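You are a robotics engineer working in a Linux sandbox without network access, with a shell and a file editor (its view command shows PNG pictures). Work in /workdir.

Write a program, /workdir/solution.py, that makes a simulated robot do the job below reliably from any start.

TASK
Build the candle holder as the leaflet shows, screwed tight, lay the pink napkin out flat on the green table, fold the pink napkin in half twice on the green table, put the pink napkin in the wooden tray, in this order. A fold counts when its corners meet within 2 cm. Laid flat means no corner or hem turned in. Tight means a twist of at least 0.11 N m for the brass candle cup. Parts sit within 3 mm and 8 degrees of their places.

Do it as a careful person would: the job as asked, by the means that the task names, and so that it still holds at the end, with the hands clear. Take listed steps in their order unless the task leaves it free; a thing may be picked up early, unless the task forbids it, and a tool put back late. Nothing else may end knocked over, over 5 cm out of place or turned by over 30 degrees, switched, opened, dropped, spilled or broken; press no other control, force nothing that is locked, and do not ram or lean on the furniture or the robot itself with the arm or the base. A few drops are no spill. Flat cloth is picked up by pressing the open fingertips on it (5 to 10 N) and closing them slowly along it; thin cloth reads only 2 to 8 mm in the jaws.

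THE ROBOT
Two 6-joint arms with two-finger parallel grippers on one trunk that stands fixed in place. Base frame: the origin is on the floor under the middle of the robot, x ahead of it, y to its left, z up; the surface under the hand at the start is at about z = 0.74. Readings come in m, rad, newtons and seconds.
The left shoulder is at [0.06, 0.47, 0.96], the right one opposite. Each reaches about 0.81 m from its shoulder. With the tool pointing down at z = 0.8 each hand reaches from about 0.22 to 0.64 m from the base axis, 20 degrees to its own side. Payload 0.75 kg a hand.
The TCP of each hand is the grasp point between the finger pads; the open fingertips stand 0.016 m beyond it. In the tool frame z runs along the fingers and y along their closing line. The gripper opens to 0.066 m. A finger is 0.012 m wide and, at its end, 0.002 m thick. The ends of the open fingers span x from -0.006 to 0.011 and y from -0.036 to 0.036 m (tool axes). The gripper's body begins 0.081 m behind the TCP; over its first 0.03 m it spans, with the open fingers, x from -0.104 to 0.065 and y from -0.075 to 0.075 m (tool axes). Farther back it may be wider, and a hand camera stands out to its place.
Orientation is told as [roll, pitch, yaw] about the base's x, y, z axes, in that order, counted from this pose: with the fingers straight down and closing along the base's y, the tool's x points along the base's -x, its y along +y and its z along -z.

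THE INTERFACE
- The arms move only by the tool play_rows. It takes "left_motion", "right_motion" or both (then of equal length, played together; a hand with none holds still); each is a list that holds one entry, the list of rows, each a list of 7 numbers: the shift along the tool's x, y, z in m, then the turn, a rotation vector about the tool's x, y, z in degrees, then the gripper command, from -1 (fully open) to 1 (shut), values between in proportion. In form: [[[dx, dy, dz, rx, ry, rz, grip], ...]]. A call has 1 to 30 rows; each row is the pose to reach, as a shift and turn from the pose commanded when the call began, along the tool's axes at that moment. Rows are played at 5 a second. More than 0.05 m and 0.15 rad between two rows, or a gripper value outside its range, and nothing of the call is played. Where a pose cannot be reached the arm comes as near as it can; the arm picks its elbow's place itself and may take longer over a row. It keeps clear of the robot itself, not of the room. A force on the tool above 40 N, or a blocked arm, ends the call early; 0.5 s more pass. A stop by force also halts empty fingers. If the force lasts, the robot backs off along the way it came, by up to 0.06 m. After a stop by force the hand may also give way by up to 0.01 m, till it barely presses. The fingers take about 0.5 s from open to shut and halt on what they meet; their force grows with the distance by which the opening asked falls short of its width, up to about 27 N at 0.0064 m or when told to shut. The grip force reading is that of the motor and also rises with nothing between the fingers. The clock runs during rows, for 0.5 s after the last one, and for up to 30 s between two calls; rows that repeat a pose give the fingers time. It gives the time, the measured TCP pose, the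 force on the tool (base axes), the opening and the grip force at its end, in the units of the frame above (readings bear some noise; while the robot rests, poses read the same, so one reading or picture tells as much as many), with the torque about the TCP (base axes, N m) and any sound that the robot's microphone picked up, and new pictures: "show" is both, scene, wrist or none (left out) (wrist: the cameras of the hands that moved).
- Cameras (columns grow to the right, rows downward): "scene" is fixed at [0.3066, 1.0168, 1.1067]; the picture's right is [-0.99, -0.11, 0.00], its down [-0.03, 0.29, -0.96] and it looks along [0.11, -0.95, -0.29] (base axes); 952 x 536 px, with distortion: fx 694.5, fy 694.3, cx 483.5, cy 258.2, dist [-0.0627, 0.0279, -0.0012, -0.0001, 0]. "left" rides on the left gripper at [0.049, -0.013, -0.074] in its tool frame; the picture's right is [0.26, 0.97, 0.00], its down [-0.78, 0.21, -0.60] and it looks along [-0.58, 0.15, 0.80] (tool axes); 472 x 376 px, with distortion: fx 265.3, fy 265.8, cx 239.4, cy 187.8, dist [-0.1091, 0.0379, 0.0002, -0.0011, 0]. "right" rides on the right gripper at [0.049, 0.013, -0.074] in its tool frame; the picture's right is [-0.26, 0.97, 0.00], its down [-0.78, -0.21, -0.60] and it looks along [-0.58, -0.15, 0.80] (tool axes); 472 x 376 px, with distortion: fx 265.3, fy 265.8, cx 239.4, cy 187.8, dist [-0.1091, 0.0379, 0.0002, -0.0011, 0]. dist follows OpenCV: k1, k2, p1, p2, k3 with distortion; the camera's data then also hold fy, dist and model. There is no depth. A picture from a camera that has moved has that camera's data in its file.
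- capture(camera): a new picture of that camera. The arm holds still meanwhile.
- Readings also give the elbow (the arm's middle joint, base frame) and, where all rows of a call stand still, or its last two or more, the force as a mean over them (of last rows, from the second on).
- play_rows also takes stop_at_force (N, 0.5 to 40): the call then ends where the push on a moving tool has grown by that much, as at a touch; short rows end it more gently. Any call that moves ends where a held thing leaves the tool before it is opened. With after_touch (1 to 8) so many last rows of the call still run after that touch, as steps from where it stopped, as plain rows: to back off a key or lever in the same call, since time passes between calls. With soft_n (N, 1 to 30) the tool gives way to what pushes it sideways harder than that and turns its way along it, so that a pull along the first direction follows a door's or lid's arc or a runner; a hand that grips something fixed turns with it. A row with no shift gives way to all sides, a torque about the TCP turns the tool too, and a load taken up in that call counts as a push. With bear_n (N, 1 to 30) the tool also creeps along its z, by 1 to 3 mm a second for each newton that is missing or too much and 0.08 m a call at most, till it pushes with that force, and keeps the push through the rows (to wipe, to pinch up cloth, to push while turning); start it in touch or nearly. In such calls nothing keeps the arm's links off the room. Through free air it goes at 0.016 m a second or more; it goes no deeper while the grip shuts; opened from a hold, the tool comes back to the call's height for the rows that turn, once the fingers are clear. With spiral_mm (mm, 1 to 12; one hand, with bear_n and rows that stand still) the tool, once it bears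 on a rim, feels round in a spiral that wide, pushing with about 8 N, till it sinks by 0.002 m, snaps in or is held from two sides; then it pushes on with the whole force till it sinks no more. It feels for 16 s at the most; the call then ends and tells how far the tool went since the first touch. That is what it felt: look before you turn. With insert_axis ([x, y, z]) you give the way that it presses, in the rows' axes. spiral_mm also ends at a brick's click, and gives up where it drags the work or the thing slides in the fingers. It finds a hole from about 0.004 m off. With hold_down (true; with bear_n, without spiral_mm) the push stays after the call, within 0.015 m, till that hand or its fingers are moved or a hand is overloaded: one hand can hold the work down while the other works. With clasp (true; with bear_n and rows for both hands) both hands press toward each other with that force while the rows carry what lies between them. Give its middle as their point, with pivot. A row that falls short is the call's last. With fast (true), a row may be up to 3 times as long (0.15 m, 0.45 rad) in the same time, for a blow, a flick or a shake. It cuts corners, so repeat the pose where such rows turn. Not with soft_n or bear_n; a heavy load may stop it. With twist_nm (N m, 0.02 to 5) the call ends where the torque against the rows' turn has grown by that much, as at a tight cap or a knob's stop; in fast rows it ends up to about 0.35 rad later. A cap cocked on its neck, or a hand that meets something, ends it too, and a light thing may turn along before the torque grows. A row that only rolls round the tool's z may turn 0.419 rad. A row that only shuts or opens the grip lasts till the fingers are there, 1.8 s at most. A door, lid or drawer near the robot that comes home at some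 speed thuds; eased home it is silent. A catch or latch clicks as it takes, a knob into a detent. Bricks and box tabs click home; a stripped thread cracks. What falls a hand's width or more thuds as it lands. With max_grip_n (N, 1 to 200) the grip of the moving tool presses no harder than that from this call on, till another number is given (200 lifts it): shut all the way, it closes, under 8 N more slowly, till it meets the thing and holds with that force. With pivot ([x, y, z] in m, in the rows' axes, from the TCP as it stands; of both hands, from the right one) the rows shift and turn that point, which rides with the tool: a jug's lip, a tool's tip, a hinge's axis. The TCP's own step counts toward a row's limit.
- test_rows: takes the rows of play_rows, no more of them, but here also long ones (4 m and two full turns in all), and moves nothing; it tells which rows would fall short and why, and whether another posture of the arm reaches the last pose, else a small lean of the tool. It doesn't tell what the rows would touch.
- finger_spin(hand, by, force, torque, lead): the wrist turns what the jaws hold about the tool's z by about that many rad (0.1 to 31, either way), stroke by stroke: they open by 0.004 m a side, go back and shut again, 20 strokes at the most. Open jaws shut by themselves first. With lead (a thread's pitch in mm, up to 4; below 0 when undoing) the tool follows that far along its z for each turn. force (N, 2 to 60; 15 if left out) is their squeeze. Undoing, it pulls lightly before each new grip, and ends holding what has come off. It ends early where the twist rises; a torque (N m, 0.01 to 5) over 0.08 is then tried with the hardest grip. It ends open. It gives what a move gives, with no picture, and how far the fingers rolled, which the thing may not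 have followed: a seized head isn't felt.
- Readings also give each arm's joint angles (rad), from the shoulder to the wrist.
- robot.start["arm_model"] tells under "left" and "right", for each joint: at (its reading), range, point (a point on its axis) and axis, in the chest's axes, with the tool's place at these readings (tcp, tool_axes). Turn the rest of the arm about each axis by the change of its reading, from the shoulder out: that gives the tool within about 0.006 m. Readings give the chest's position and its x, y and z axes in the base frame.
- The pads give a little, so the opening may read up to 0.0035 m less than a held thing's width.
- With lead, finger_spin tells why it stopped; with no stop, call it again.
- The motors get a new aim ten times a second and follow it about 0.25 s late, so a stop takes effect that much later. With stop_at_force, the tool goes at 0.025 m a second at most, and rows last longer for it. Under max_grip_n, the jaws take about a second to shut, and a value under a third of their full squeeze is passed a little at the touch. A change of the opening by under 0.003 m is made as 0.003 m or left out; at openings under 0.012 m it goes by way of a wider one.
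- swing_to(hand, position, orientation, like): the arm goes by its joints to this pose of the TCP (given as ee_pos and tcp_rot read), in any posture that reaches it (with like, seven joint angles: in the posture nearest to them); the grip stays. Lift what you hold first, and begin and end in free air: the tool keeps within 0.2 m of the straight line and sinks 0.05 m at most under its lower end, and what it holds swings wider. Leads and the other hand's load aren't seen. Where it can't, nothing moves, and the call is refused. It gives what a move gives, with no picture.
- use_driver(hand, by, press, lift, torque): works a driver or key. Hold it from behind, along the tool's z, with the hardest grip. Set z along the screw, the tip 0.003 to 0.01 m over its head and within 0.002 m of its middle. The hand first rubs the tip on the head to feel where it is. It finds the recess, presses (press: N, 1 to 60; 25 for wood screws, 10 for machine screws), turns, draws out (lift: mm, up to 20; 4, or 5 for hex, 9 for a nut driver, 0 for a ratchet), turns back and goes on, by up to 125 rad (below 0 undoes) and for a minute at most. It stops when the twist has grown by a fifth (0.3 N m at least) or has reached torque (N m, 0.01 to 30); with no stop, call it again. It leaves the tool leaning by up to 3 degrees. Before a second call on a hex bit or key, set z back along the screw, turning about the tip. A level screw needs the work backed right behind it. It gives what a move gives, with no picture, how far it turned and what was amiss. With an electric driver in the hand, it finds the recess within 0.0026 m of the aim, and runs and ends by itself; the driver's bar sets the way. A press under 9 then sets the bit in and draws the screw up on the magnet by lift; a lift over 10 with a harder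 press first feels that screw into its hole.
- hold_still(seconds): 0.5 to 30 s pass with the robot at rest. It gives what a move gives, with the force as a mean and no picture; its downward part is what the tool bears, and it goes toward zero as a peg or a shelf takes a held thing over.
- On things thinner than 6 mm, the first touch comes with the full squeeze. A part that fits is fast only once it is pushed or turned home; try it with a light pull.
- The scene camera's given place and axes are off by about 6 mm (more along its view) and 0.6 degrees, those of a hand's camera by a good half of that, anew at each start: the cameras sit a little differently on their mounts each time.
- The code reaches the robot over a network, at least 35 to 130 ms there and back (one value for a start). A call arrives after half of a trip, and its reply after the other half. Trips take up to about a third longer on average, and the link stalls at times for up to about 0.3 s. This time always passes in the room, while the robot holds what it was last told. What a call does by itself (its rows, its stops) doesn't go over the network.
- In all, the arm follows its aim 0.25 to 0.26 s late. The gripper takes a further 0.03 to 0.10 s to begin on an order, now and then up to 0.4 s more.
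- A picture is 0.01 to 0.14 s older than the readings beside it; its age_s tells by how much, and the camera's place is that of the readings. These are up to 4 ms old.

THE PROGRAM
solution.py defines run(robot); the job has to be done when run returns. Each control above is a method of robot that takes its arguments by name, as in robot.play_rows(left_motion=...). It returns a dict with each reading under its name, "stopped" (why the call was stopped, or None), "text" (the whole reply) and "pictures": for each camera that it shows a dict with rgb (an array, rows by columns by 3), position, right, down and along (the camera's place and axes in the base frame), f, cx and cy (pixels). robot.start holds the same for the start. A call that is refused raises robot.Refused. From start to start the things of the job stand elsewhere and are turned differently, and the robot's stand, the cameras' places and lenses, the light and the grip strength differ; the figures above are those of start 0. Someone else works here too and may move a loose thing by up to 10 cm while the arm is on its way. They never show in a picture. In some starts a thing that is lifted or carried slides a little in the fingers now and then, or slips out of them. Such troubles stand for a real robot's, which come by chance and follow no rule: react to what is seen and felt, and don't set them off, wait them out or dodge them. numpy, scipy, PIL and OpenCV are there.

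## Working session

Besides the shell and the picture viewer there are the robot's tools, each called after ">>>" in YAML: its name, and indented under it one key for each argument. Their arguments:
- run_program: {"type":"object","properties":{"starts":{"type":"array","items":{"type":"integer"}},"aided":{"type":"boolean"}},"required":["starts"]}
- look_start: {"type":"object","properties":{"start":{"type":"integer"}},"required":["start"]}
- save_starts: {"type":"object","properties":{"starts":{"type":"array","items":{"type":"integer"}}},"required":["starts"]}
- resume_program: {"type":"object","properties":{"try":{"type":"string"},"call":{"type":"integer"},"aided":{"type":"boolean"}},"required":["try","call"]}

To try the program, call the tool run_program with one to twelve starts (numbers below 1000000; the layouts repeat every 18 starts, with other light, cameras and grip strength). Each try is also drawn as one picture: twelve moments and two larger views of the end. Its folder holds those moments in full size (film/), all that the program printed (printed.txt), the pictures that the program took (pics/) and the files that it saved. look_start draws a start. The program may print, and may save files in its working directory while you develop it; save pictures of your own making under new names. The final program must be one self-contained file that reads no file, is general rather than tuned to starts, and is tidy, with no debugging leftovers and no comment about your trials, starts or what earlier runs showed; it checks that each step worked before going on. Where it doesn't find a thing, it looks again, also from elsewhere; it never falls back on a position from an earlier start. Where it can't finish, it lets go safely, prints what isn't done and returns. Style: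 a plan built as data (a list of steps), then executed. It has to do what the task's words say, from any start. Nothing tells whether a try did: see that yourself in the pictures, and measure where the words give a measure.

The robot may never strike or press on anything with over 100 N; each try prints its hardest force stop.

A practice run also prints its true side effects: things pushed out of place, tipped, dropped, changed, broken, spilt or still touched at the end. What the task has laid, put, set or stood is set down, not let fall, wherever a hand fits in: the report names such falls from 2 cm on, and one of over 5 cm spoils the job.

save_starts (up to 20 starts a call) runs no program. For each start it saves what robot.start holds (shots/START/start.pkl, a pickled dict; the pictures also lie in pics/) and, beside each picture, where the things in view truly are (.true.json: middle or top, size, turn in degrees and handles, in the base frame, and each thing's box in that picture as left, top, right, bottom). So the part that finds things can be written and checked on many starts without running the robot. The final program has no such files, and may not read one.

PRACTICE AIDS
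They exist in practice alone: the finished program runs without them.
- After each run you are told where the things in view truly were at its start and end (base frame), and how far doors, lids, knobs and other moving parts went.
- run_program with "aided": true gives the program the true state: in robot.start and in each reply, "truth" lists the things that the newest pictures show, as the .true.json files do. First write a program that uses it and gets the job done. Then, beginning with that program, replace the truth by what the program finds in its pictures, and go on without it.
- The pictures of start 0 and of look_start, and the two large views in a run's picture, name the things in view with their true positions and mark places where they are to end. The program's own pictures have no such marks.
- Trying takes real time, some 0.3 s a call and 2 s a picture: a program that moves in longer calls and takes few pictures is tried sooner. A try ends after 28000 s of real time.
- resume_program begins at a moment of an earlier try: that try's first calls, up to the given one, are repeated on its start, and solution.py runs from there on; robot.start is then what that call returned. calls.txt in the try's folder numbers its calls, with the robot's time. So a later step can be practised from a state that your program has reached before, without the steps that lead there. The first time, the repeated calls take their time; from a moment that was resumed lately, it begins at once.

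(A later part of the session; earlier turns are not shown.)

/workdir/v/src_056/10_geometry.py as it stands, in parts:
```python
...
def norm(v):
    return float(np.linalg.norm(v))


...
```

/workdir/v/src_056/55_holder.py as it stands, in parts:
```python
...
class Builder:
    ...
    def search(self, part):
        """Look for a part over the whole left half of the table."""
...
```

```bash
cd /workdir; cut -c1-260 runs/056_start43/dev.txt | tail -120
```

```text
W pinch [0.003] [0.003] [0.0026, 0.0019]
  [617] t=948.3 rt=2419 play_rows  l:18 [0.2388, 0.1283, 1.0543] F[5.3, -8.3, 2.0] Tz-0.05 w0.0025 r:18 [0.2459, -0.0665, 1.0598] F[6.3, 12.4, 5.0] Tz0.08 w0.0019 
  [618] capture scene
W carried [0.0025, 0.0019] [[247, 136, 285], [247, 148, 290], [251, -77, 290], [305, 44, 54]]
  [619] t=952.5 rt=2436 play_rows  l:17 [0.5715, 0.1129, 0.7877] F[-15.3, 11.7, 2.3] Tz0.16 w0.0025 r:17 [0.5625, -0.062, 0.7767] F[-12.0, -12.4, 3.1] Tz0.05 w0.0019 
  [620] capture scene
W carried [0.0025, 0.0019] [[585, 121, 17], [583, 132, 22], [581, -72, 15], [503, 22, 1]]
  [621] t=954.0 rt=2445 play_rows  l:4 [0.5761, 0.1051, 0.7614] F[12.5, -9.0, 2.2] Tz0.0 w0.0025 r:4 [0.571, -0.0591, 0.7613] F[-13.1, -12.7, 4.8] Tz0.03 w0.0019 
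  [622] capture scene
W carried [0.0025, 0.0019] [[597, 123, 0], [589, 127, 1], [589, -70, 1], [505, 21, 1]]
  [623] t=955.2 rt=2451 play_rows  l:2 [0.574, 0.1065, 0.761] F[9.6, -7.1, 9.1] Tz0.03 w0.0025 r:2 [0.5708, -0.06, 0.7605] F[-11.2, -10.8, 6.3] Tz-0.07 w0.0019 
  [624] t=957.4 rt=2461 play_rows {'max_grip_n': 200} l:8 [0.6022, 0.1525, 0.76] F[-13.7, 5.6, 10.3] Tz0.08 w0.0494 r:8 [0.5996, -0.1076, 0.7593] F[11.8, 13.1, -0.4] Tz-0.15 w0.0499 
  [625] t=958.6 rt=2467 play_rows  l:3 [0.5969, 0.1551, 0.7972] F[9.6, -5.9, -5.0] Tz0.05 w0.0499 r:3 [0.5982, -0.1096, 0.8027] F[5.1, 4.2, -5.0] Tz-0.04 w0.0497 
  [626] t=960.3 rt=2469 play_rows  l:5 [0.537, 0.1909, 0.9155] F[12.9, -7.4, -1.1] Tz-0.07 w0.0499 r:5 [0.5443, -0.1491, 0.9143] F[11.4, 8.2, -0.2] Tz0.05 w0.0497 
  [627] t=964.1 rt=2472 play_rows  l:16 [0.3495, 0.2829, 1.0522] F[6.6, -3.7, 2.7] Tz0.13 w0.0659 r:16 [0.3505, -0.2015, 1.0544] F[7.4, 6.2, 1.5] Tz-0.13 w0.0658 
  [628] capture left
  [629] capture right
LOOK 629 rt 2475 area 0.512 [158. 231. 203. 308.] [349. 293.] [192. 328.] [0] True 0.5 0.774 [[606, 203, 1], [607, 200, 2], [613, -123, 3], [519, 23, 1]]
W sweep 1 338 0 0.03 3.58 [52, 34] [0.6003 0.1648] [ 0.6075 -0.0841] 
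  [630] t=968.9 rt=2479 play_rows {'max_grip_n': 200} l:16 [0.5417, 0.1914, 0.9261] F[-11.1, 7.5, -0.5] Tz-0.1 w0.0499 r:16 [0.5454, -0.1336, 0.9173] F[-7.6, -8.4, 1.4] Tz0.01 w0.0497 
  [631] t=970.5 rt=2480 play_rows  l:5 [0.605, 0.1523, 0.7839] F[-15.9, 10.7, 2.1] Tz-0.07 w0.0499 r:5 [0.5986, -0.0871, 0.7842] F[-13.1, -11.3, 4.1] Tz0.02 w0.0497 
  [632] t=971.5 rt=2481 play_rows  l:2 [0.6027, 0.1529, 0.7623] F[7.8, -6.2, 0.0] Tz0.06 w0.0499 r:2 [0.6036, -0.0881, 0.7677] F[-13.6, -11.1, 4.3] Tz-0.04 w0.0497 
  [633] t=973.0 rt=2487 play_rows  l:4 [0.6023, 0.1536, 0.759] F[-5.9, 3.0, 15.7] Tz0.06 w0.0498 r:4 [0.6043, -0.0889, 0.759] F[-6.4, -4.7, 11.6] Tz0.06 w0.0496 
  [634] t=976.1 rt=2501 play_rows {'max_grip_n': 200} l:9 [0.6041, 0.1554, 0.7598] F[15.9, -9.2, 1.2] Tz0.02 w0.0118 r:9 [0.6059, -0.0878, 0.7593] F[8.8, 8.1, 0.4] Tz-0.02 w0.0151 stopped in row 9 (left hand): the held thing left the tool; the commanded pose i
  [635] t=977.9 rt=2509 play_rows {'max_grip_n': 10} l:3 [0.6043, 0.1551, 0.7602] F[11.2, -6.9, 1.1] Tz-0.04 w0.0017 r:3 [0.6059, -0.0874, 0.7598] F[3.5, 3.3, 0.1] Tz-0.1 w0.002 
  [636] t=979.3 rt=2515 play_rows  l:4 [0.6, 0.1543, 0.7607] F[7.3, -4.6, -3.8] Tz0.08 w0.0017 r:4 [0.6022, -0.0911, 0.7597] F[5.6, 5.9, -5.6] Tz-0.02 w0.002 
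  [637] t=980.3 rt=2520 play_rows {'max_grip_n': 200} l:2 [0.6, 0.1542, 0.7609] F[7.7, -4.9, -3.1] Tz0.06 w0.0017 r:2 [0.6021, -0.0911, 0.7598] F[10.7, 10.2, -6.2] Tz-0.04 w0.002 
W pinch [0.002] [0.002] [0.0017, 0.002]
  [638] t=983.9 rt=2532 play_rows  l:14 [0.4447, 0.12, 1.0004] F[13.5, -12.2, 3.0] Tz-0.09 w0.0017 r:14 [0.4292, -0.0726, 0.999] F[12.4, 12.3, 2.3] Tz0.03 w0.002 
  [639] t=987.1 rt=2541 play_rows  l:13 [0.2457, 0.1175, 1.0508] F[5.9, -9.7, 2.8] Tz-0.07 w0.0017 r:13 [0.2392, -0.069, 1.0412] F[6.7, 12.3, 2.7] Tz0.09 w0.002 
  [640] capture scene
W carried [0.0017, 0.002] [[277, 182, 33], [234, 145, 287], [230, -58, 267], [220, -94, -1]]
  [641] t=991.3 rt=2556 play_rows  l:17 [0.5671, 0.1161, 0.7771] F[-14.8, 11.2, 2.3] Tz0.1 w0.0017 r:17 [0.5681, -0.0523, 0.7926] F[-13.5, -13.2, 2.5] Tz0.0 w0.002 
  [642] capture scene
W carried [0.0017, 0.002] [[273, 209, 1], [554, 140, 5], [576, -48, 18], [266, -114, 2]]
  [643] t=992.9 rt=2561 play_rows  l:4 [0.572, 0.1086, 0.7604] F[8.2, -6.7, 6.5] Tz0.01 w0.0017 r:4 [0.5727, -0.0571, 0.76] F[-4.4, -3.0, 6.9] Tz0.02 w0.002 
  [644] capture scene
W carried [0.0017, 0.002] [[281, 208, 1], [576, 135, 1], [573, -44, 0], [273, -115, 2]]
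  [645] t=994.1 rt=2565 play_rows  l:2 [0.5718, 0.1085, 0.7603] F[1.1, 0.6, 9.6] Tz-0.07 w0.0017 r:2 [0.5729, -0.0572, 0.7595] F[-8.8, -6.2, 14.6] Tz0.02 w0.002 
  [646] t=996.3 rt=2574 play_rows {'max_grip_n': 200} l:8 [0.603, 0.1535, 0.7603] F[-11.5, 5.7, 7.8] Tz0.01 w0.0498 r:8 [0.5996, -0.1001, 0.7591] F[7.4, 11.2, 6.5] Tz-0.07 w0.0502 
  [647] t=997.5 rt=2577 play_rows  l:3 [0.6023, 0.1539, 0.8013] F[2.0, -0.7, -4.9] Tz0.02 w0.0497 r:3 [0.5952, -0.1048, 0.7854] F[0.3, 1.5, -5.5] Tz-0.04 w0.0497 
  [648] t=999.2 rt=2580 play_rows  l:5 [0.5435, 0.189, 0.9146] F[12.1, -7.6, -0.8] Tz-0.05 w0.0497 r:5 [0.5441, -0.1452, 0.8995] F[11.8, 9.3, -0.4] Tz0.04 w0.0497 
  [649] t=1003.1 rt=2583 play_rows  l:16 [0.4645, 0.2854, 1.0501] F[0.3, 0.2, -4.9] Tz0.11 w0.0658 r:16 [0.4598, -0.1889, 1.0539] F[2.1, 1.4, -3.6] Tz-0.18 w0.0658 
  [650] capture left
  [651] capture right
LOOK 651 rt 2586 area 0.892 [308. 311. 309. 225.] [413. 399.] [329. 317.] [0] True 0.89 0.77 [[302, 209, 1], [618, 149, 1], [605, -70, 1], [295, -115, 2]]
W sweep -1 318 0 -0.0 7.28 [31, 31] [0.312  0.1717] [ 0.3113 -0.076 ] 
  [652] t=1007.8 rt=2590 play_rows {'max_grip_n': 200} l:16 [0.2732, 0.2195, 0.9212] F[1.3, -0.7, 3.6] Tz-0.04 w0.0497 r:16 [0.2764, -0.1362, 0.9284] F[1.0, 0.1, 2.8] Tz0.12 w0.0497 
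  [653] t=1009.4 rt=2592 play_rows  l:5 [0.3134, 0.165, 0.7814] F[-4.5, 5.2, 2.3] Tz-0.02 w0.0497 r:5 [0.3102, -0.0803, 0.7797] F[-5.9, -7.1, 1.6] Tz0.1 w0.0497 
  [654] t=1010.6 rt=2594 play_rows  l:2 [0.3151, 0.1628, 0.7616] F[-5.0, 4.4, 3.4] Tz0.04 w0.0497 r:2 [0.3153, -0.0777, 0.7639] F[-5.6, -7.3, 2.7] Tz0.07 w0.0497 
  [655] t=1012.1 rt=2598 play_rows  l:4 [0.314, 0.1644, 0.7552] F[0.6, -2.6, 16.2] Tz0.07 w0.0497 r:4 [0.316, -0.0779, 0.7584] F[-2.0, -2.7, 13.0] Tz0.07 w0.0497 
  [656] t=1014.9 rt=2607 play_rows {'max_grip_n': 200} l:9 [0.3169, 0.1679, 0.755] F[-1.1, 2.5, 16.1] Tz0.01 w0.0126 r:9 [0.3172, -0.0778, 0.7586] F[-3.1, -3.5, 12.7] Tz-0.06 w0.0131 
  [657] t=1017.2 rt=2614 play_rows {'max_grip_n': 10} l:3 [0.3175, 0.1684, 0.7548] F[-2.0, 2.7, 17.4] Tz-0.06 w0.0008 r:3 [0.3175, -0.078, 0.7585] F[0.0, 0.7, 14.2] Tz0.02 w0.0022 
  [658] t=1018.9 rt=2620 play_rows  l:4 [0.3191, 0.1654, 0.7574] F[-0.3, -0.7, -0.4] Tz0.04 w0.0 r:4 [0.3181, -0.0775, 0.761] F[-1.5, 0.1, -0.3] Tz0.0 w0.0022 stopped in row 4 (left hand): the held thing left the tool; the commanded pose is now the measured on
  [659] t=1019.9 rt=2625 play_rows {'max_grip_n': 200} l:2 [0.319, 0.1655, 0.7573] F[-0.2, -1.3, 0.0] Tz0.05 w0.0 r:2 [0.3181, -0.0775, 0.761] F[0.2, -0.4, -0.4] Tz-0.04 w0.002 
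W pinch [0.0022] [0.0022] [0.0, 0.002]
  [660] t=1021.0 rt=2629 play_rows  l:2 [0.3178, 0.1667, 0.7549] F[4.7, -3.0, 10.1] Tz0.02 w0.0 r:2 [0.3177, -0.0782, 0.7586] F[3.9, 4.2, 10.3] Tz-0.05 w0.002 
  [661] t=1034.8 rt=2670 play_rows {'max_grip_n': 200} l:8 [0.3129, 0.1639, 0.7554] F[0.0, -1.5, 8.4] Tz-0.02 w0.0536 r:8 [0.3183, -0.0772, 0.759] F[1.7, 3.5, 1.0] Tz-0.05 w0.0536 
  [662] t=1036.0 rt=2673 play_rows  l:3 [0.3131, 0.1636, 0.805] F[-1.1, 0.7, -6.0] Tz0.07 w0.0542 r:3 [0.3176, -0.0782, 0.8049] F[0.1, -0.3, -4.1] Tz0.07 w0.0538 
  [663] t=1037.7 rt=2675 play_rows  l:5 [0.2702, 0.2168, 0.9165] F[5.5, -5.3, -1.0] Tz-0.06 w0.0542 r:5 [0.2794, -0.1374, 0.9182] F[5.3, 8.3, -1.3] Tz0.03 w0.0538 
W AGAIN the fingers have not got the napkin
W STEP lay the napkin out flat
  [664] t=1041.5 rt=2679 play_rows  l:15 [0.4102, 0.28, 1.0449] F[-8.5, 1.5, -4.1] Tz0.1 w0.066 r:15 [0.4062, -0.1987, 1.0537] F[-9.5, -4.9, -3.9] Tz-0.08 w0.0658 
  [665] capture left
  [666] capture right
LOOK 666 rt 2681 area 0.913 [308. 313. 311. 235.] [418. 405.] [322. 325.] [0] True 0.9 0.767 [[298, 217, 1], [614, 158, 1], [600, -74, 1], [287, -106, 2]]
W sweep -1 319 0 -0.02 6.96 [31, 31] [0.3096 0.1806] [ 0.3048 -0.0703] 
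  [667] t=1046.2 rt=2687 play_rows {'max_grip_n': 200} l:15 [0.2707, 0.2281, 0.9159] F[1.2, 0.1, 3.9] Tz-0.08 w0.05 r:15 [0.2736, -0.1295, 0.9199] F[1.4, 0.3, 2.6] Tz0.03 w0.0497 
  [668] t=1047.8 rt=2689 play_rows  l:5 [0.3127, 0.1759, 0.7804] F[-4.9, 6.2, 2.3] Tz-0.05 w0.05 r:5 [0.3099, -0.0716, 0.7802] F[-6.1, -7.7, 2.5] Tz0.13 w0.0497 
  [669] t=1048.8 rt=2690 play_rows  l:2 [0.3133, 0.1712, 0.7638] F[-3.6, 3.7, 3.1] Tz0.07 w0.05 r:2 [0.3102, -0.0715, 0.7634] F[0.6, 1.3, 2.4] Tz-0.08 w0.0497 
  [670] t=1050.3 rt=2693 play_rows  l:4 [0.3126, 0.1733, 0.7551] F[2.9, -5.9, 13.7] Tz0.06 w0.0499 r:4 [0.3095, -0.0731, 0.7587] F[1.1, 2.4, 18.2] Tz-0.04 w0.0492 
  [671] t=1054.3 rt=2703 play_rows {'max_grip_n': 200} l:9 [0.3139, 0.1768, 0.7552] F[-0.4, -0.6, 0.8] Tz0.04 w0.0128 r:9 [0.3094, -0.0721, 0.7588] F[1.8, 4.0, 1.6] Tz0.01 w0.0114 stopped in row 9 (right hand): the held thing left the tool; the commanded pose 
  [672] t=1056.2 rt=2709 play_rows {'max_grip_n': 10} l:3 [0.3139, 0.1771, 0.7553] F[-3.1, 1.1, 1.6] Tz0.04 w0.0 r:3 [0.3093, -0.0722, 0.7589] F[-0.2, -0.4, 1.1] Tz0.0 w0.0022 
  [673] t=1057.6 rt=2714 play_rows  l:4 [0.3136, 0.1738, 0.7571] F[1.8, 0.7, -5.5] Tz0.07 w0.0 r:4 [0.309, -0.0732, 0.76] F[-0.6, -0.4, -3.5] Tz-0.06 w0.0022 
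  [674] t=1058.6 rt=2719 play_rows {'max_grip_n': 200} l:2 [0.3137, 0.1736, 0.7573] F[0.7, 0.4, -5.2] Tz0.06 w0.0 r:2 [0.3091, -0.0732, 0.7603] F[-2.1, -0.9, -4.1] Tz-0.05 w0.002 
W pinch [0.0022] [0.0022] [0.0, 0.002]
  [675] t=1059.7 rt=2722 play_rows  l:2 [0.3124, 0.1729, 0.755] F[2.4, -1.4, 9.0] Tz0.11 w0.0 r:2 [0.3103, -0.0717, 0.7585] F[3.2, 4.4, 10.2] Tz0.0 w0.002 
  [676] t=1062.7 rt=2731 play_rows {'max_grip_n': 200} l:8 [0.3099, 0.1697, 0.7553] F[1.0, -2.8, 9.6] Tz0.07 w0.053 r:8 [0.3098, -0.0724, 0.7589] F[0.3, -0.3, 0.4] Tz-0.02 w0.0535 
  [677] t=1063.9 rt=2733 play_rows  l:3 [0.3087, 0.17, 0.8063] F[1.4, 0.2, -5.4] Tz-0.06 w0.0535 r:3 [0.3097, -0.0728, 0.81] F[2.9, 2.7, -4.5] Tz-0.01 w0.0536 
  [678] t=1065.6 rt=2735 play_rows  l:5 [0.265, 0.2228, 0.9192] F[3.4, -6.0, -1.8] Tz0.1 w0.0535 r:5 [0.2705, -0.1365, 0.9206] F[5.4, 9.0, -0.4] Tz-0.02 w0.0536 
W AGAIN the fingers have not got the napkin
W STEP lay the napkin out flat
  [679] t=1069.3 rt=2739 play_rows  l:15 [0.4069, 0.2892, 1.0485] F[-8.3, 2.0, -3.6] Tz0.13 w0.0655 r:15 [0.3989, -0.2056, 1.0545] F[-8.7, -4.2, -3.7] Tz-0.15 w0.0656 
  [680] capture left
  [681] capture right
LOOK 681 rt 2741 area 0.92 [307. 308. 309. 244.] [422. 403.] [321. 322.] [0] True 0.91 0.765 [[297, 221, 1], [612, 163, 1], [594, -79, 1], [280, -95, 1]]
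W sweep -1 315 0 -0.04 6.77 [31, 31] [0.3085 0.187 ] [ 0.2985 -0.0614] 
  [682] t=1073.7 rt=2745 play_rows {'max_grip_n': 200} l:15 [0.2706, 0.2316, 0.9147] F[1.8, -0.4, 3.5] Tz-0.07 w0.0505 r:15 [0.2718, -0.1228, 0.9201] F[2.1, 0.2, 2.9] Tz0.09 w0.0496 
  [683] t=1075.3 rt=2747 play_rows  l:5 [0.3136, 0.1831, 0.7789] F[-3.9, 7.2, 2.8] Tz0.03 w0.0505 r:5 [0.2992, -0.0665, 0.7802] F[-5.5, -7.9, 2.8] Tz-0.02 w0.0496 
  [684] t=1076.3 rt=2748 play_rows  l:2 [0.3123, 0.1807, 0.7617] F[-0.6, 0.3, 3.2] Tz-0.04 w0.0505 r:2 [0.3019, -0.0622, 0.7646] F[-3.6, -5.1, 3.7] Tz0.02 w0.0496 
  [685] t=1078.2 rt=2753 play_rows  l:4 [0.3117, 0.1791, 0.7552] F[0.1, 0.3, 12.5] Tz0.07 w0.0488 r:4 [0.3031, -0.0644, 0.7586] F[-1.8, -0.7, 16.1] Tz0.09 w0.0494 
  [686] t=1082.8 rt=2765 play_rows {'max_grip_n': 200} l:9 [0.3107, 0.1765, 0.7554] F[0.4, -0.5, 1.2] Tz0.0 w0.0142 r:9 [0.3049, -0.0638, 0.7588] F[2.9, 4.1, 0.7] Tz0.01 w0.0148 stopped in row 9 (right hand): the held thing left the tool; the commanded pose is
  [687] t=1084.8 rt=2770 play_rows {'max_grip_n': 10} l:3 [0.3084, 0.172, 0.7557] F[-1.3, -2.4, -0.7] Tz0.1 w0.0022 r:3 [0.3022, -0.0591, 0.7595] F[1.1, 5.1, -0.1] Tz-0.1 w0.0022 
  [688] t=1086.2 rt=2775 play_rows  l:4 [0.3105, 0.1728, 0.7605] F[-0.7, -7.7, -5.4] Tz0.14 w0.0022 r:4 [0.3041, -0.0596, 0.7639] F[3.0, 9.3, -5.3] Tz-0.06 w0.0023 
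  [689] t=1087.2 rt=2778 play_rows {'max_grip_n': 200} l:2 [0.3117, 0.1729, 0.7617] F[1.8, -9.5, -3.7] Tz0.06 w0.002 r:2 [0.3045, -0.0593, 0.765] F[3.0, 11.7, -4.2] Tz-0.07 w0.002 
W pinch [0.0023] [0.0023] [0.002, 0.002]
  [690] t=1090.7 rt=2789 play_rows  l:14 [0.5106, 0.1484, 1.0311] F[-13.1, 8.4, -4.4] Tz-0.04 w0.002 r:14 [0.4976, -0.0789, 1.031] F[12.6, 13.5, 3.7] Tz0.1 w0.002 
  [691] t=1093.9 rt=2800 play_rows  l:13 [0.678, 0.128, 1.0314] F[-7.9, 4.2, 0.3] Tz0.03 w0.002 r:13 [0.6757, -0.0893, 1.0382] F[-1.0, 0.9, 2.4] Tz0.03 w0.002 
  [692] capture scene
W carried [0.002, 0.002] [[687, 138, 253], [688, 148, 22], [702, -151, 37], [692, -79, 266]]
  [693] t=1098.8 rt=2823 play_rows  l:20 [0.335, 0.1278, 0.7648] F[2.6, -0.9, 2.9] Tz-0.14 w0.002 r:20 [0.339, -0.0632, 0.7672] F[1.4, 1.4, 2.6] Tz0.15 w0.002 
  [694] capture scene
W carried [0.002, 0.002] [[317, 146, 1], [591, 142, 1], [632, -138, 1], [319, -78, 1]]
  [695] t=1099.9 rt=2829 play_rows  l:2 [0.3339, 0.1163, 0.7545] F[-3.6, 8.7, 18.4] Tz0.01 w0.002 r:2 [0.3374, -0.062, 0.7588] F[3.0, 1.1, 17.9] Tz0.1 w0.002 
  [696] capture scene
W carried [0.002, 0.002] [[317, 137, 1], [588, 141, 1], [630, -138, 1], [316, -78, 1]]
  [697] t=1101.1 rt=2835 play_rows  l:2 [0.334, 0.1146, 0.7543] F[2.6, 3.3, 20.4] Tz0.0 w0.002 r:2 [0.337, -0.0612, 0.759] F[5.3, 0.5, 22.9] Tz0.06 w0.002 
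  [698] t=1103.3 rt=2843 play_rows {'max_grip_n': 200} l:8 [0.2956, 0.1592, 0.7558] F[5.8, -11.6, 8.2] Tz0.01 w0.0481 r:8 [0.2976, -0.1013, 0.7593] F[7.3, 14.4, 11.4] Tz-0.01 w0.0485 
  [699] t=1104.5 rt=2846 play_rows  l:3 [0.2893, 0.1612, 0.7925] F[0.3, 0.7, -5.3] Tz0.01 w0.0496 r:3 [0.2872, -0.1016, 0.792] F[4.4, 2.9, -3.6] Tz0.05 w0.0503 
  [700] t=1106.2 rt=2847 play_rows  l:5 [0.2585, 0.2124, 0.9038] F[3.9, -5.7, -1.1] Tz0.09 w0.0496 r:5 [0.2543, -0.1623, 0.8983] F[4.4, 7.7, -2.0] Tz-0.1 w0.0503 
  [701] t=1110.0 rt=2852 play_rows  l:16 [0.4066, 0.289, 1.0464] F[-8.2, 2.3, -5.0] Tz0.08 w0.0656 r:16 [0.3961, -0.2021, 1.0531] F[-8.4, -3.7, -2.8] Tz-0.14 w0.066 
  [702] capture left
  [703] capture right
LOOK 703 rt 2854 area 0.998 [280. 314. 316. 314.] [444. 420.] [325. 325.] [[0.86, 0.89, 0.77, 0.55], [0.89, 0.88, 0.84, 0.2]] True 1.0 0.754 [[275, 187, 1], [551, 143, 1], [597, -139, 1], [273, -138, 4]]
W LEFT ['late']
W STEP set the part in the hand aside
W STEP let go of the part
W STEP let go of the napkin
W STEP take the hands clear
  [704] t=1114.2 rt=2857 play_rows  l:14 [0.3088, 0.4188, 1.0142] F[6.4, -2.5, 2.4] Tz-0.05 w0.0656 r:14 [0.2985, -0.4186, 1.006] F[7.0, 2.4, 2.2] Tz0.11 w0.066 
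```

```bash
cd /workdir; sed -i 's/m=re.search(r.\\\[\\\[\.\*\\\]\\\]\$.,l.strip())/m=re.search(r"\\[\\[[-\\d, ]+\\](, \\[[-\\d, ]+\\]){3}\\]$",l.strip())/' dev/a1.py dev/a2.py; grep -n 're.search' dev/a1.py dev/a2.py; python3 dev/a1.py 056; python3 dev/a2.py 056
```

```text
dev/a1.py:8:        m=re.search(r"\[\[[-\d, ]+\](, \[[-\d, ]+\]){3}\]$",l.strip())
dev/a2.py:8:        m=re.search(r"\[\[[-\d, ]+\](, \[[-\d, ]+\]){3}\]$",l.strip())
19 
22 s F1 [6, 8] sz[160. 330.] F2 9 sz[168. 170.] w0.0045 c10 c11 c11 T10 sz[168. 161.] s s s s F1 [4, 15] sz[167. 332.] F2 316 sz[168. 323.] F2 291 sz[176. 317.] s
23 
24 s s s s s s s s F1 [27, 30] sz[168. 333.] F2 297 sz[171. 332.] F2 304 sz[166. 319.] s s
28 s s F1 [9, 18] sz[169. 329.] F2 293 sz[168. 310.] s s s s s s s s s F1 [1, 6] sz[169. 329.]
29 s F1 [3, 9] sz[161. 327.] F2 12 sz[169. 160.] w0.0027 c11 c12 c14 T15 sz[172. 164.] s F1 [4, 5] sz[164. 328.] F2 16 sz[169. 163.] w0.003 c15 c15 c15 T15 sz[167. 163.]
30 s s s s s F1 [9, 10] sz[167. 327.] F2 10 sz[168. 160.] w0.0043 c14 c12 c13 T15 sz[166. 170.]
33 s s F1 [9, 11] sz[168. 332.] F2 48 sz[184. 179.] s s F1 [10, 14] sz[167. 332.] F2 57 sz[182. 183.] s s s s s s
34 s F1 [7, 8] sz[167. 333.] F2 307 sz[170. 323.] F2 13 sz[169. 162.] w0.003 c13 c14 c12 T10 sz[170. 167.] s s s s s s s s
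35 s s F1 [2, 12] sz[165. 330.] F2 13 sz[168. 162.] w0.0039 c10 c10 c13 T15 sz[169. 165.] s s s s s F1 [5, 12] sz[168. 329.] F2 35 sz[175. 172.] w0.0033 c34 c34 c31 T31 sz[172. 175.]
39 s s s s s s s s s s s s s s s F1 [8, 29] sz[168. 327.] F2 29 sz[166. 161.]
43 s F1 [4, 12] sz[165. 328.] F2 315 sz[168. 321.] F2 315 sz[167. 312.] s s F1 [5, 8] sz[166. 328.] F2 318 sz[174. 315.] F2 309 sz[166. 303.] s s s s s
056_22   gap    9 R [4.2, 4.2, 2.5] L [3.1, 3.1, 3.1] dspan 13 shorten [34, 36] lineR [12, -2]
056_22   EMPTY    R [[3.9, 3.9, 2.2], [2.2, 2.2, 2.2]] lineR [13, 1]
056_22   EMPTY    R [[1.7, 1.7, 1.4], [2.0, 2.0, 2.0]] lineR [0, 5]
056_24   EMPTY    R [[1.9, 1.9, 1.9], [5.4, 5.4, 3.7]] lineR [5, -2]
056_24   EMPTY    R [[2.4, 2.4, 2.4], [11.9, 11.9, 12.8]] lineR [3, -4]
056_28   EMPTY    R [[2.4, 2.4, 1.9], [1.9, 1.9, 1.0]] lineR [14, 1]
056_29   gap   12 R [3.0, 3.0, 3.0] L [6.0, 6.0, 3.9] dspan 10 shorten [34, 34] lineR [13, -5]
056_29   gap   16 R [3.6, 3.6, 3.6] L [3.0, 3.0, 2.7] dspan 8 shorten [37, 36] lineR [11, 5]
056_30   gap   10 R [3.0, 3.0, 3.0] L [3.0, 3.0, 3.0] dspan 6 shorten [47, 42] lineR [14, -1]
056_33   gap   48 R [2.0, 2.0, 1.7] L [2.7, 2.7, 2.4] dspan 9 shorten [59, 42] lineR [6, -3]
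056_33   gap   57 R [2.7, 2.7, 2.7] L [5.8, 5.8, 4.1] dspan 10 shorten [39, 46] lineR [0, 6]
056_34   EMPTY    R [[4.1, 4.1, 4.1], [2.6, 2.6, 2.6]] lineR [12, -2]
056_34   gap   13 R [2.2, 2.2, 1.9] L [3.3, 3.3, 3.0] dspan 10 shorten [21, 22] lineR [0, 0]
056_35   gap   13 R [2.1, 2.1, 1.6] L [3.8, 3.8, 3.8] dspan 6 shorten [39, 36] lineR [14, -1]
056_35   gap   35 R [3.0, 3.0, 3.0] L [3.1, 3.1, 3.1] dspan 12 shorten [51, 40] lineR [13, -3]
056_39   gap   29 R [3.1, 3.1, 3.1] L [2.7, 2.7, 2.4] dspan 9 shorten [45, 46] lineR [2, 3]
056_43   EMPTY    R [[4.1, 4.1, 4.1], [2.3, 2.3, 2.3]] lineR [13, -3]
056_43   EMPTY    R [[7.4, 7.4, 2.3], [13.3, 13.3, 12.5]] lineR [-1, 0]
056_43   EMPTY    R [[2.0, 2.0, 2.0], [13.3, 13.3, 12.4]] lineR [10, -2]
056_43   EMPTY    R [[2.2, 2.2, 1.9], [2.2, 2.2, 2.2]] lineR [-8, 2]
```

```bash
cd /workdir; cat > dev/a9.py <<'E'
import sys,re,glob,numpy as np,ast
for B in sys.argv[1:]:
  for d in sorted(glob.glob(f'/workdir/runs/{B}_start*'),key=lambda s:int(s.split('start')[1])):
    step='';cur=None;last=None
    for l in open(d+'/dev.txt'):
        if l.startswith('W STEP'): step=l[7:].strip(); cur={'p':[],'line':[],'e':[]}
        m=re.search(r"\[\[[-\d, ]+\](, \[[-\d, ]+\]){3}\]$",l.strip())
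        if l.startswith('LOOK') and m:
            c=np.array(ast.literal_eval(m.group(0)),float); last=c
            if 'again' in step and cur.get('held') is not None:
                D=np.linalg.norm(c[:,None]-c[None],axis=2); print('     -> gap',round(D.max())); cur['held']=None
        if 'again' in step:
            if l.startswith('W pinch'): cur['p'].append([round(1000*float(x),1) for x in re.findall(r'[\d\.]+',l)][1:])
            if l.startswith('W fold'): cur['f']=l[l.index('[['):].strip()
            if l.startswith('W line'): cur['line'].append([round(1000*float(x)) for x in re.findall(r'-?[\d\.]+',l)])
            if l.startswith('W held') and m:
                h=cur['held']=np.array(ast.literal_eval(m.group(0)),float); D0=np.linalg.norm(last[:,None]-last[None],axis=2)
                pr=[(0,3),(1,2)] if D0[0,1]<100 else [(0,1),(3,2)]
                pr.sort(key=lambda p:-last[list(p),0].sum())
                sh=[round(D0[p]-np.linalg.norm(h[p[0]]-h[p[1]])) for p in pr]
                print(f"{B}_{d.split('start')[1]:3} R {cur['p'][0]} L {cur['p'][1]} shorten {sh} line {cur['line']} lean {cur['f'][:24]} {cur['f'].split('], [')[1][:20]}")
            if l.startswith('W AGAIN'): print('     ',l.strip()); cur['held']=None
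E
python3 dev/a9.py 055 056
```

```text
055_18  R [3.2, 2.5] L [3.5, 3.5] shorten [39, 40] line [[0, -3], [6, 0]] lean [[-0.0, 0.1, 0.1, 0.1, 0 0.3, 0.1, 0.1, 0.1, 
     -> gap 12
055_20  R [2.3, 2.3] L [2.3, 1.8] shorten [33, 21] line [[0, 1], [2, -1]] lean [[-0.1, 0.1, 0.1, 0.1, 0 0.3, 0.1, 0.1, 0.1, 
     -> gap 156
      W AGAIN the corners of the napkin do not meet
      W AGAIN the fingers have not got the crease
055_20  R [2.2, 1.6] L [3.4, 2.3] shorten [30, 36] line [[-4, -3], [7, -8]] lean [[-0.1, -0.0, -0.0, -0.0 0.3, 0.1, 0.1, 0.1, 
     -> gap 23
055_21  R [4.3, 4.3] L [2.3, 2.0] shorten [48, 40] line [[1, -4], [6, -1]] lean [[-0.1, -0.0, -0.0, -0.0 -0.7, -0.5, -0.5, -0
     -> gap 34
055_23  R [3.5, 2.4] L [2.4, 2.4] shorten [37, 44] line [[-1, 4], [1, 4]] lean [[-0.1, 0.1, 0.1, 0.1, 0 0.3, 0.1, 0.1, 0.1, 
     -> gap 117
      W AGAIN the corners of the napkin do not meet
      W AGAIN the fingers have not got the crease
      W AGAIN the fingers have not got the crease
      W AGAIN the fingers have not got the crease
      W AGAIN the fingers have not got the crease
      W AGAIN the fingers have not got the crease
      W AGAIN the fingers have not got the crease
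      W AGAIN the fingers have not got the crease
055_24  R [4.1, 2.2] L [13.3, 12.8] shorten [16, 25] line [[-3, 2], [7, -6]] lean [[-0.1, -0.0, -0.0, -0.0 0.2, 0.1, 0.1, 0.1, 
      W AGAIN the fingers have not got both layers
055_25  R [3.2, 2.2] L [4.3, 2.4] shorten [49, 49] line [[1, 1], [5, 2]] lean [[-0.1, -0.0, -0.0, -0.0 -0.7, -0.5, -0.5, -0
     -> gap 31
055_26  R [3.3, 3.3] L [2.2, 2.2] shorten [45, 25] line [[-4, -6], [4, -2]] lean [[-0.1, -0.0, -0.0, -0.0 0.3, 0.1, 0.1, 0.1, 
     -> gap 121
      W AGAIN the corners of the napkin do not meet
055_26  R [3.5, 3.5] L [3.3, 2.6] shorten [46, 45] line [[2, 2], [5, 2]] lean [[-0.1, 0.1, 0.1, 0.1, 0 0.3, 0.1, 0.1, 0.1, 
     -> gap 13
055_27  R [3.8, 3.8] L [3.2, 2.7] shorten [38, 40] line [[0, -2], [5, -2]] lean [[-0.0, 0.1, 0.1, 0.1, 0 -0.6, -0.5, -0.5, -0
     -> gap 28
      W AGAIN the fingers have not got the crease
      W AGAIN the fingers have not got the crease
      W AGAIN the fingers have not got the crease
      W AGAIN the fingers have not got the crease
      W AGAIN the fingers have not got the crease
      W AGAIN the fingers have not got the crease
      W AGAIN the fingers have not got the crease
      W AGAIN the fingers have not got the crease
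055_31  R [4.0, 2.9] L [5.3, 5.1] shorten [45, 43] line [[1, -1], [10, -4]] lean [[0.1, 0.2, 0.2, 0.2, 0. -0.5, -0.4, -0.4, -0
     -> gap 18
055_32  R [3.6, 2.2] L [5.0, 2.9] shorten [35, 34] line [[2, -3], [4, -2]] lean [[-0.0, 0.1, 0.1, 0.1, 0 -0.6, -0.5, -0.5, -0
     -> gap 7
056_22  R [4.2, 2.5] L [3.1, 3.1] shorten [34, 36] line [[2, -2], [12, -2]] lean [[-0.0, 0.2, 0.2, 0.2, 0 -0.6, -0.4, -0.4, -0
     -> gap 9
056_22  R [3.9, 2.2] L [2.2, 2.2] shorten [41, 35] line [[4, 0], [13, 1]] lean [[-0.1, -0.0, -0.0, -0.0 -0.7, -0.5, -0.5, -0
      W AGAIN the fingers have not got both layers
056_22  R [1.7, 1.4] L [2.0, 2.0] shorten [57, 44] line [[1, 6], [0, 5]] lean [[0.1, 0.4, 0.3, 0.3, 0. -0.0, -0.2, -0.1, -0
      W AGAIN the fingers have not got both layers
      W AGAIN the napkin lies out of reach for folding
056_24  R [1.9, 1.9] L [5.4, 3.7] shorten [61, 44] line [[-3, -4], [5, -2]] lean [[-0.0, 0.2, 0.2, 0.2, 0 -0.5, -0.3, -0.3, -0
      W AGAIN the fingers have not got both layers
056_24  R [2.4, 2.4] L [11.9, 12.8] shorten [20, 23] line [[-4, -10], [3, -4]] lean [[0.2, 0.4, 0.3, 0.3, 0. -0.0, -0.2, -0.1, -0
      W AGAIN the fingers have not got both layers
      W AGAIN the napkin lies out of reach for folding
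056_28  R [2.4, 1.9] L [1.9, 1.0] shorten [39, 37] line [[9, 0], [14, 1]] lean [[-0.2, 0.1, 0.1, 0.1, 0 -0.8, -0.5, -0.5, -0
      W AGAIN the fingers have not got both layers
      W AGAIN the napkin does not lie folded in half
056_29  R [3.0, 3.0] L [6.0, 3.9] shorten [34, 34] line [[5, -1], [13, -5]] lean [[-0.0, 0.1, 0.1, 0.1, 0 -0.6, -0.5, -0.5, -0
     -> gap 12
056_29  R [3.6, 3.6] L [3.0, 2.7] shorten [37, 36] line [[-1, 3], [11, 5]] lean [[-0.0, 0.1, 0.1, 0.1, 0 -0.5, -0.4, -0.4, -0
     -> gap 16
056_30  R [3.0, 3.0] L [3.0, 3.0] shorten [47, 42] line [[3, 0], [14, -1]] lean [[-0.0, 0.1, 0.1, 0.1, 0 -0.5, -0.4, -0.4, -0
     -> gap 10
056_33  R [2.0, 1.7] L [2.7, 2.4] shorten [59, 42] line [[-1, -6], [6, -3]] lean [[-0.0, 0.1, 0.1, 0.1, 0 -0.5, -0.4, -0.4, -0
     -> gap 48
      W AGAIN the corners of the napkin do not meet
056_33  R [2.7, 2.7] L [5.8, 4.1] shorten [39, 46] line [[0, 2], [0, 6]] lean [[-0.1, 0.2, 0.2, 0.2, 0 -0.7, -0.4, -0.4, -0
     -> gap 57
      W AGAIN the corners of the napkin do not meet
056_34  R [4.1, 4.1] L [2.6, 2.6] shorten [36, 33] line [[4, -2], [12, -2]] lean [[-0.1, 0.1, 0.1, 0.1, 0 -0.7, -0.4, -0.4, -0
      W AGAIN the fingers have not got both layers
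056_34  R [2.2, 1.9] L [3.3, 3.0] shorten [21, 22] line [[-1, -1], [0, 0]] lean [[0.2, 0.4, 0.3, 0.3, 0. -0.0, -0.2, -0.1, -0
     -> gap 13
056_35  R [2.1, 1.6] L [3.8, 3.8] shorten [39, 36] line [[5, -2], [14, -1]] lean [[-0.1, 0.1, 0.1, 0.1, 0 -0.7, -0.5, -0.5, -0
     -> gap 13
056_35  R [3.0, 3.0] L [3.1, 3.1] shorten [51, 40] line [[2, 0], [13, -3]] lean [[-0.0, 0.2, 0.2, 0.2, 0 -0.6, -0.4, -0.4, -0
     -> gap 35
056_39  R [3.1, 3.1] L [2.7, 2.4] shorten [45, 46] line [[3, 2], [2, 3]] lean [[-0.0, 0.1, 0.1, 0.1, 0 -0.5, -0.4, -0.4, -0
     -> gap 29
056_43  R [4.1, 4.1] L [2.3, 2.3] shorten [31, 28] line [[6, -2], [13, -3]] lean [[-0.1, -0.0, -0.0, -0.0 -0.6, -0.5, -0.5, -0
      W AGAIN the fingers have not got both layers
056_43  R [7.4, 2.3] L [13.3, 12.5] shorten [40, 45] line [[0, -5], [-1, 0]] lean [[0.3, 0.4, 0.3, 0.3, 0. -0.0, -0.2, -0.1, -0
      W AGAIN the fingers have not got both layers
      W AGAIN the napkin does not lie folded in half
056_43  R [2.0, 2.0] L [13.3, 12.4] shorten [47, 46] line [[2, -5], [10, -2]] lean [[-0.1, -0.0, -0.0, -0.0 -0.6, -0.5, -0.4, -0
      W AGAIN the fingers have not got both layers
056_43  R [2.2, 1.9] L [2.2, 2.2] shorten [31, 50] line [[-5, -5], [-8, 2]] lean [[0.3, 0.4, 0.3, 0.3, 0. -0.1, -0.2, -0.1, -0
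      W AGAIN the fingers have not got both layers
      W AGAIN the napkin does not lie folded in half
```

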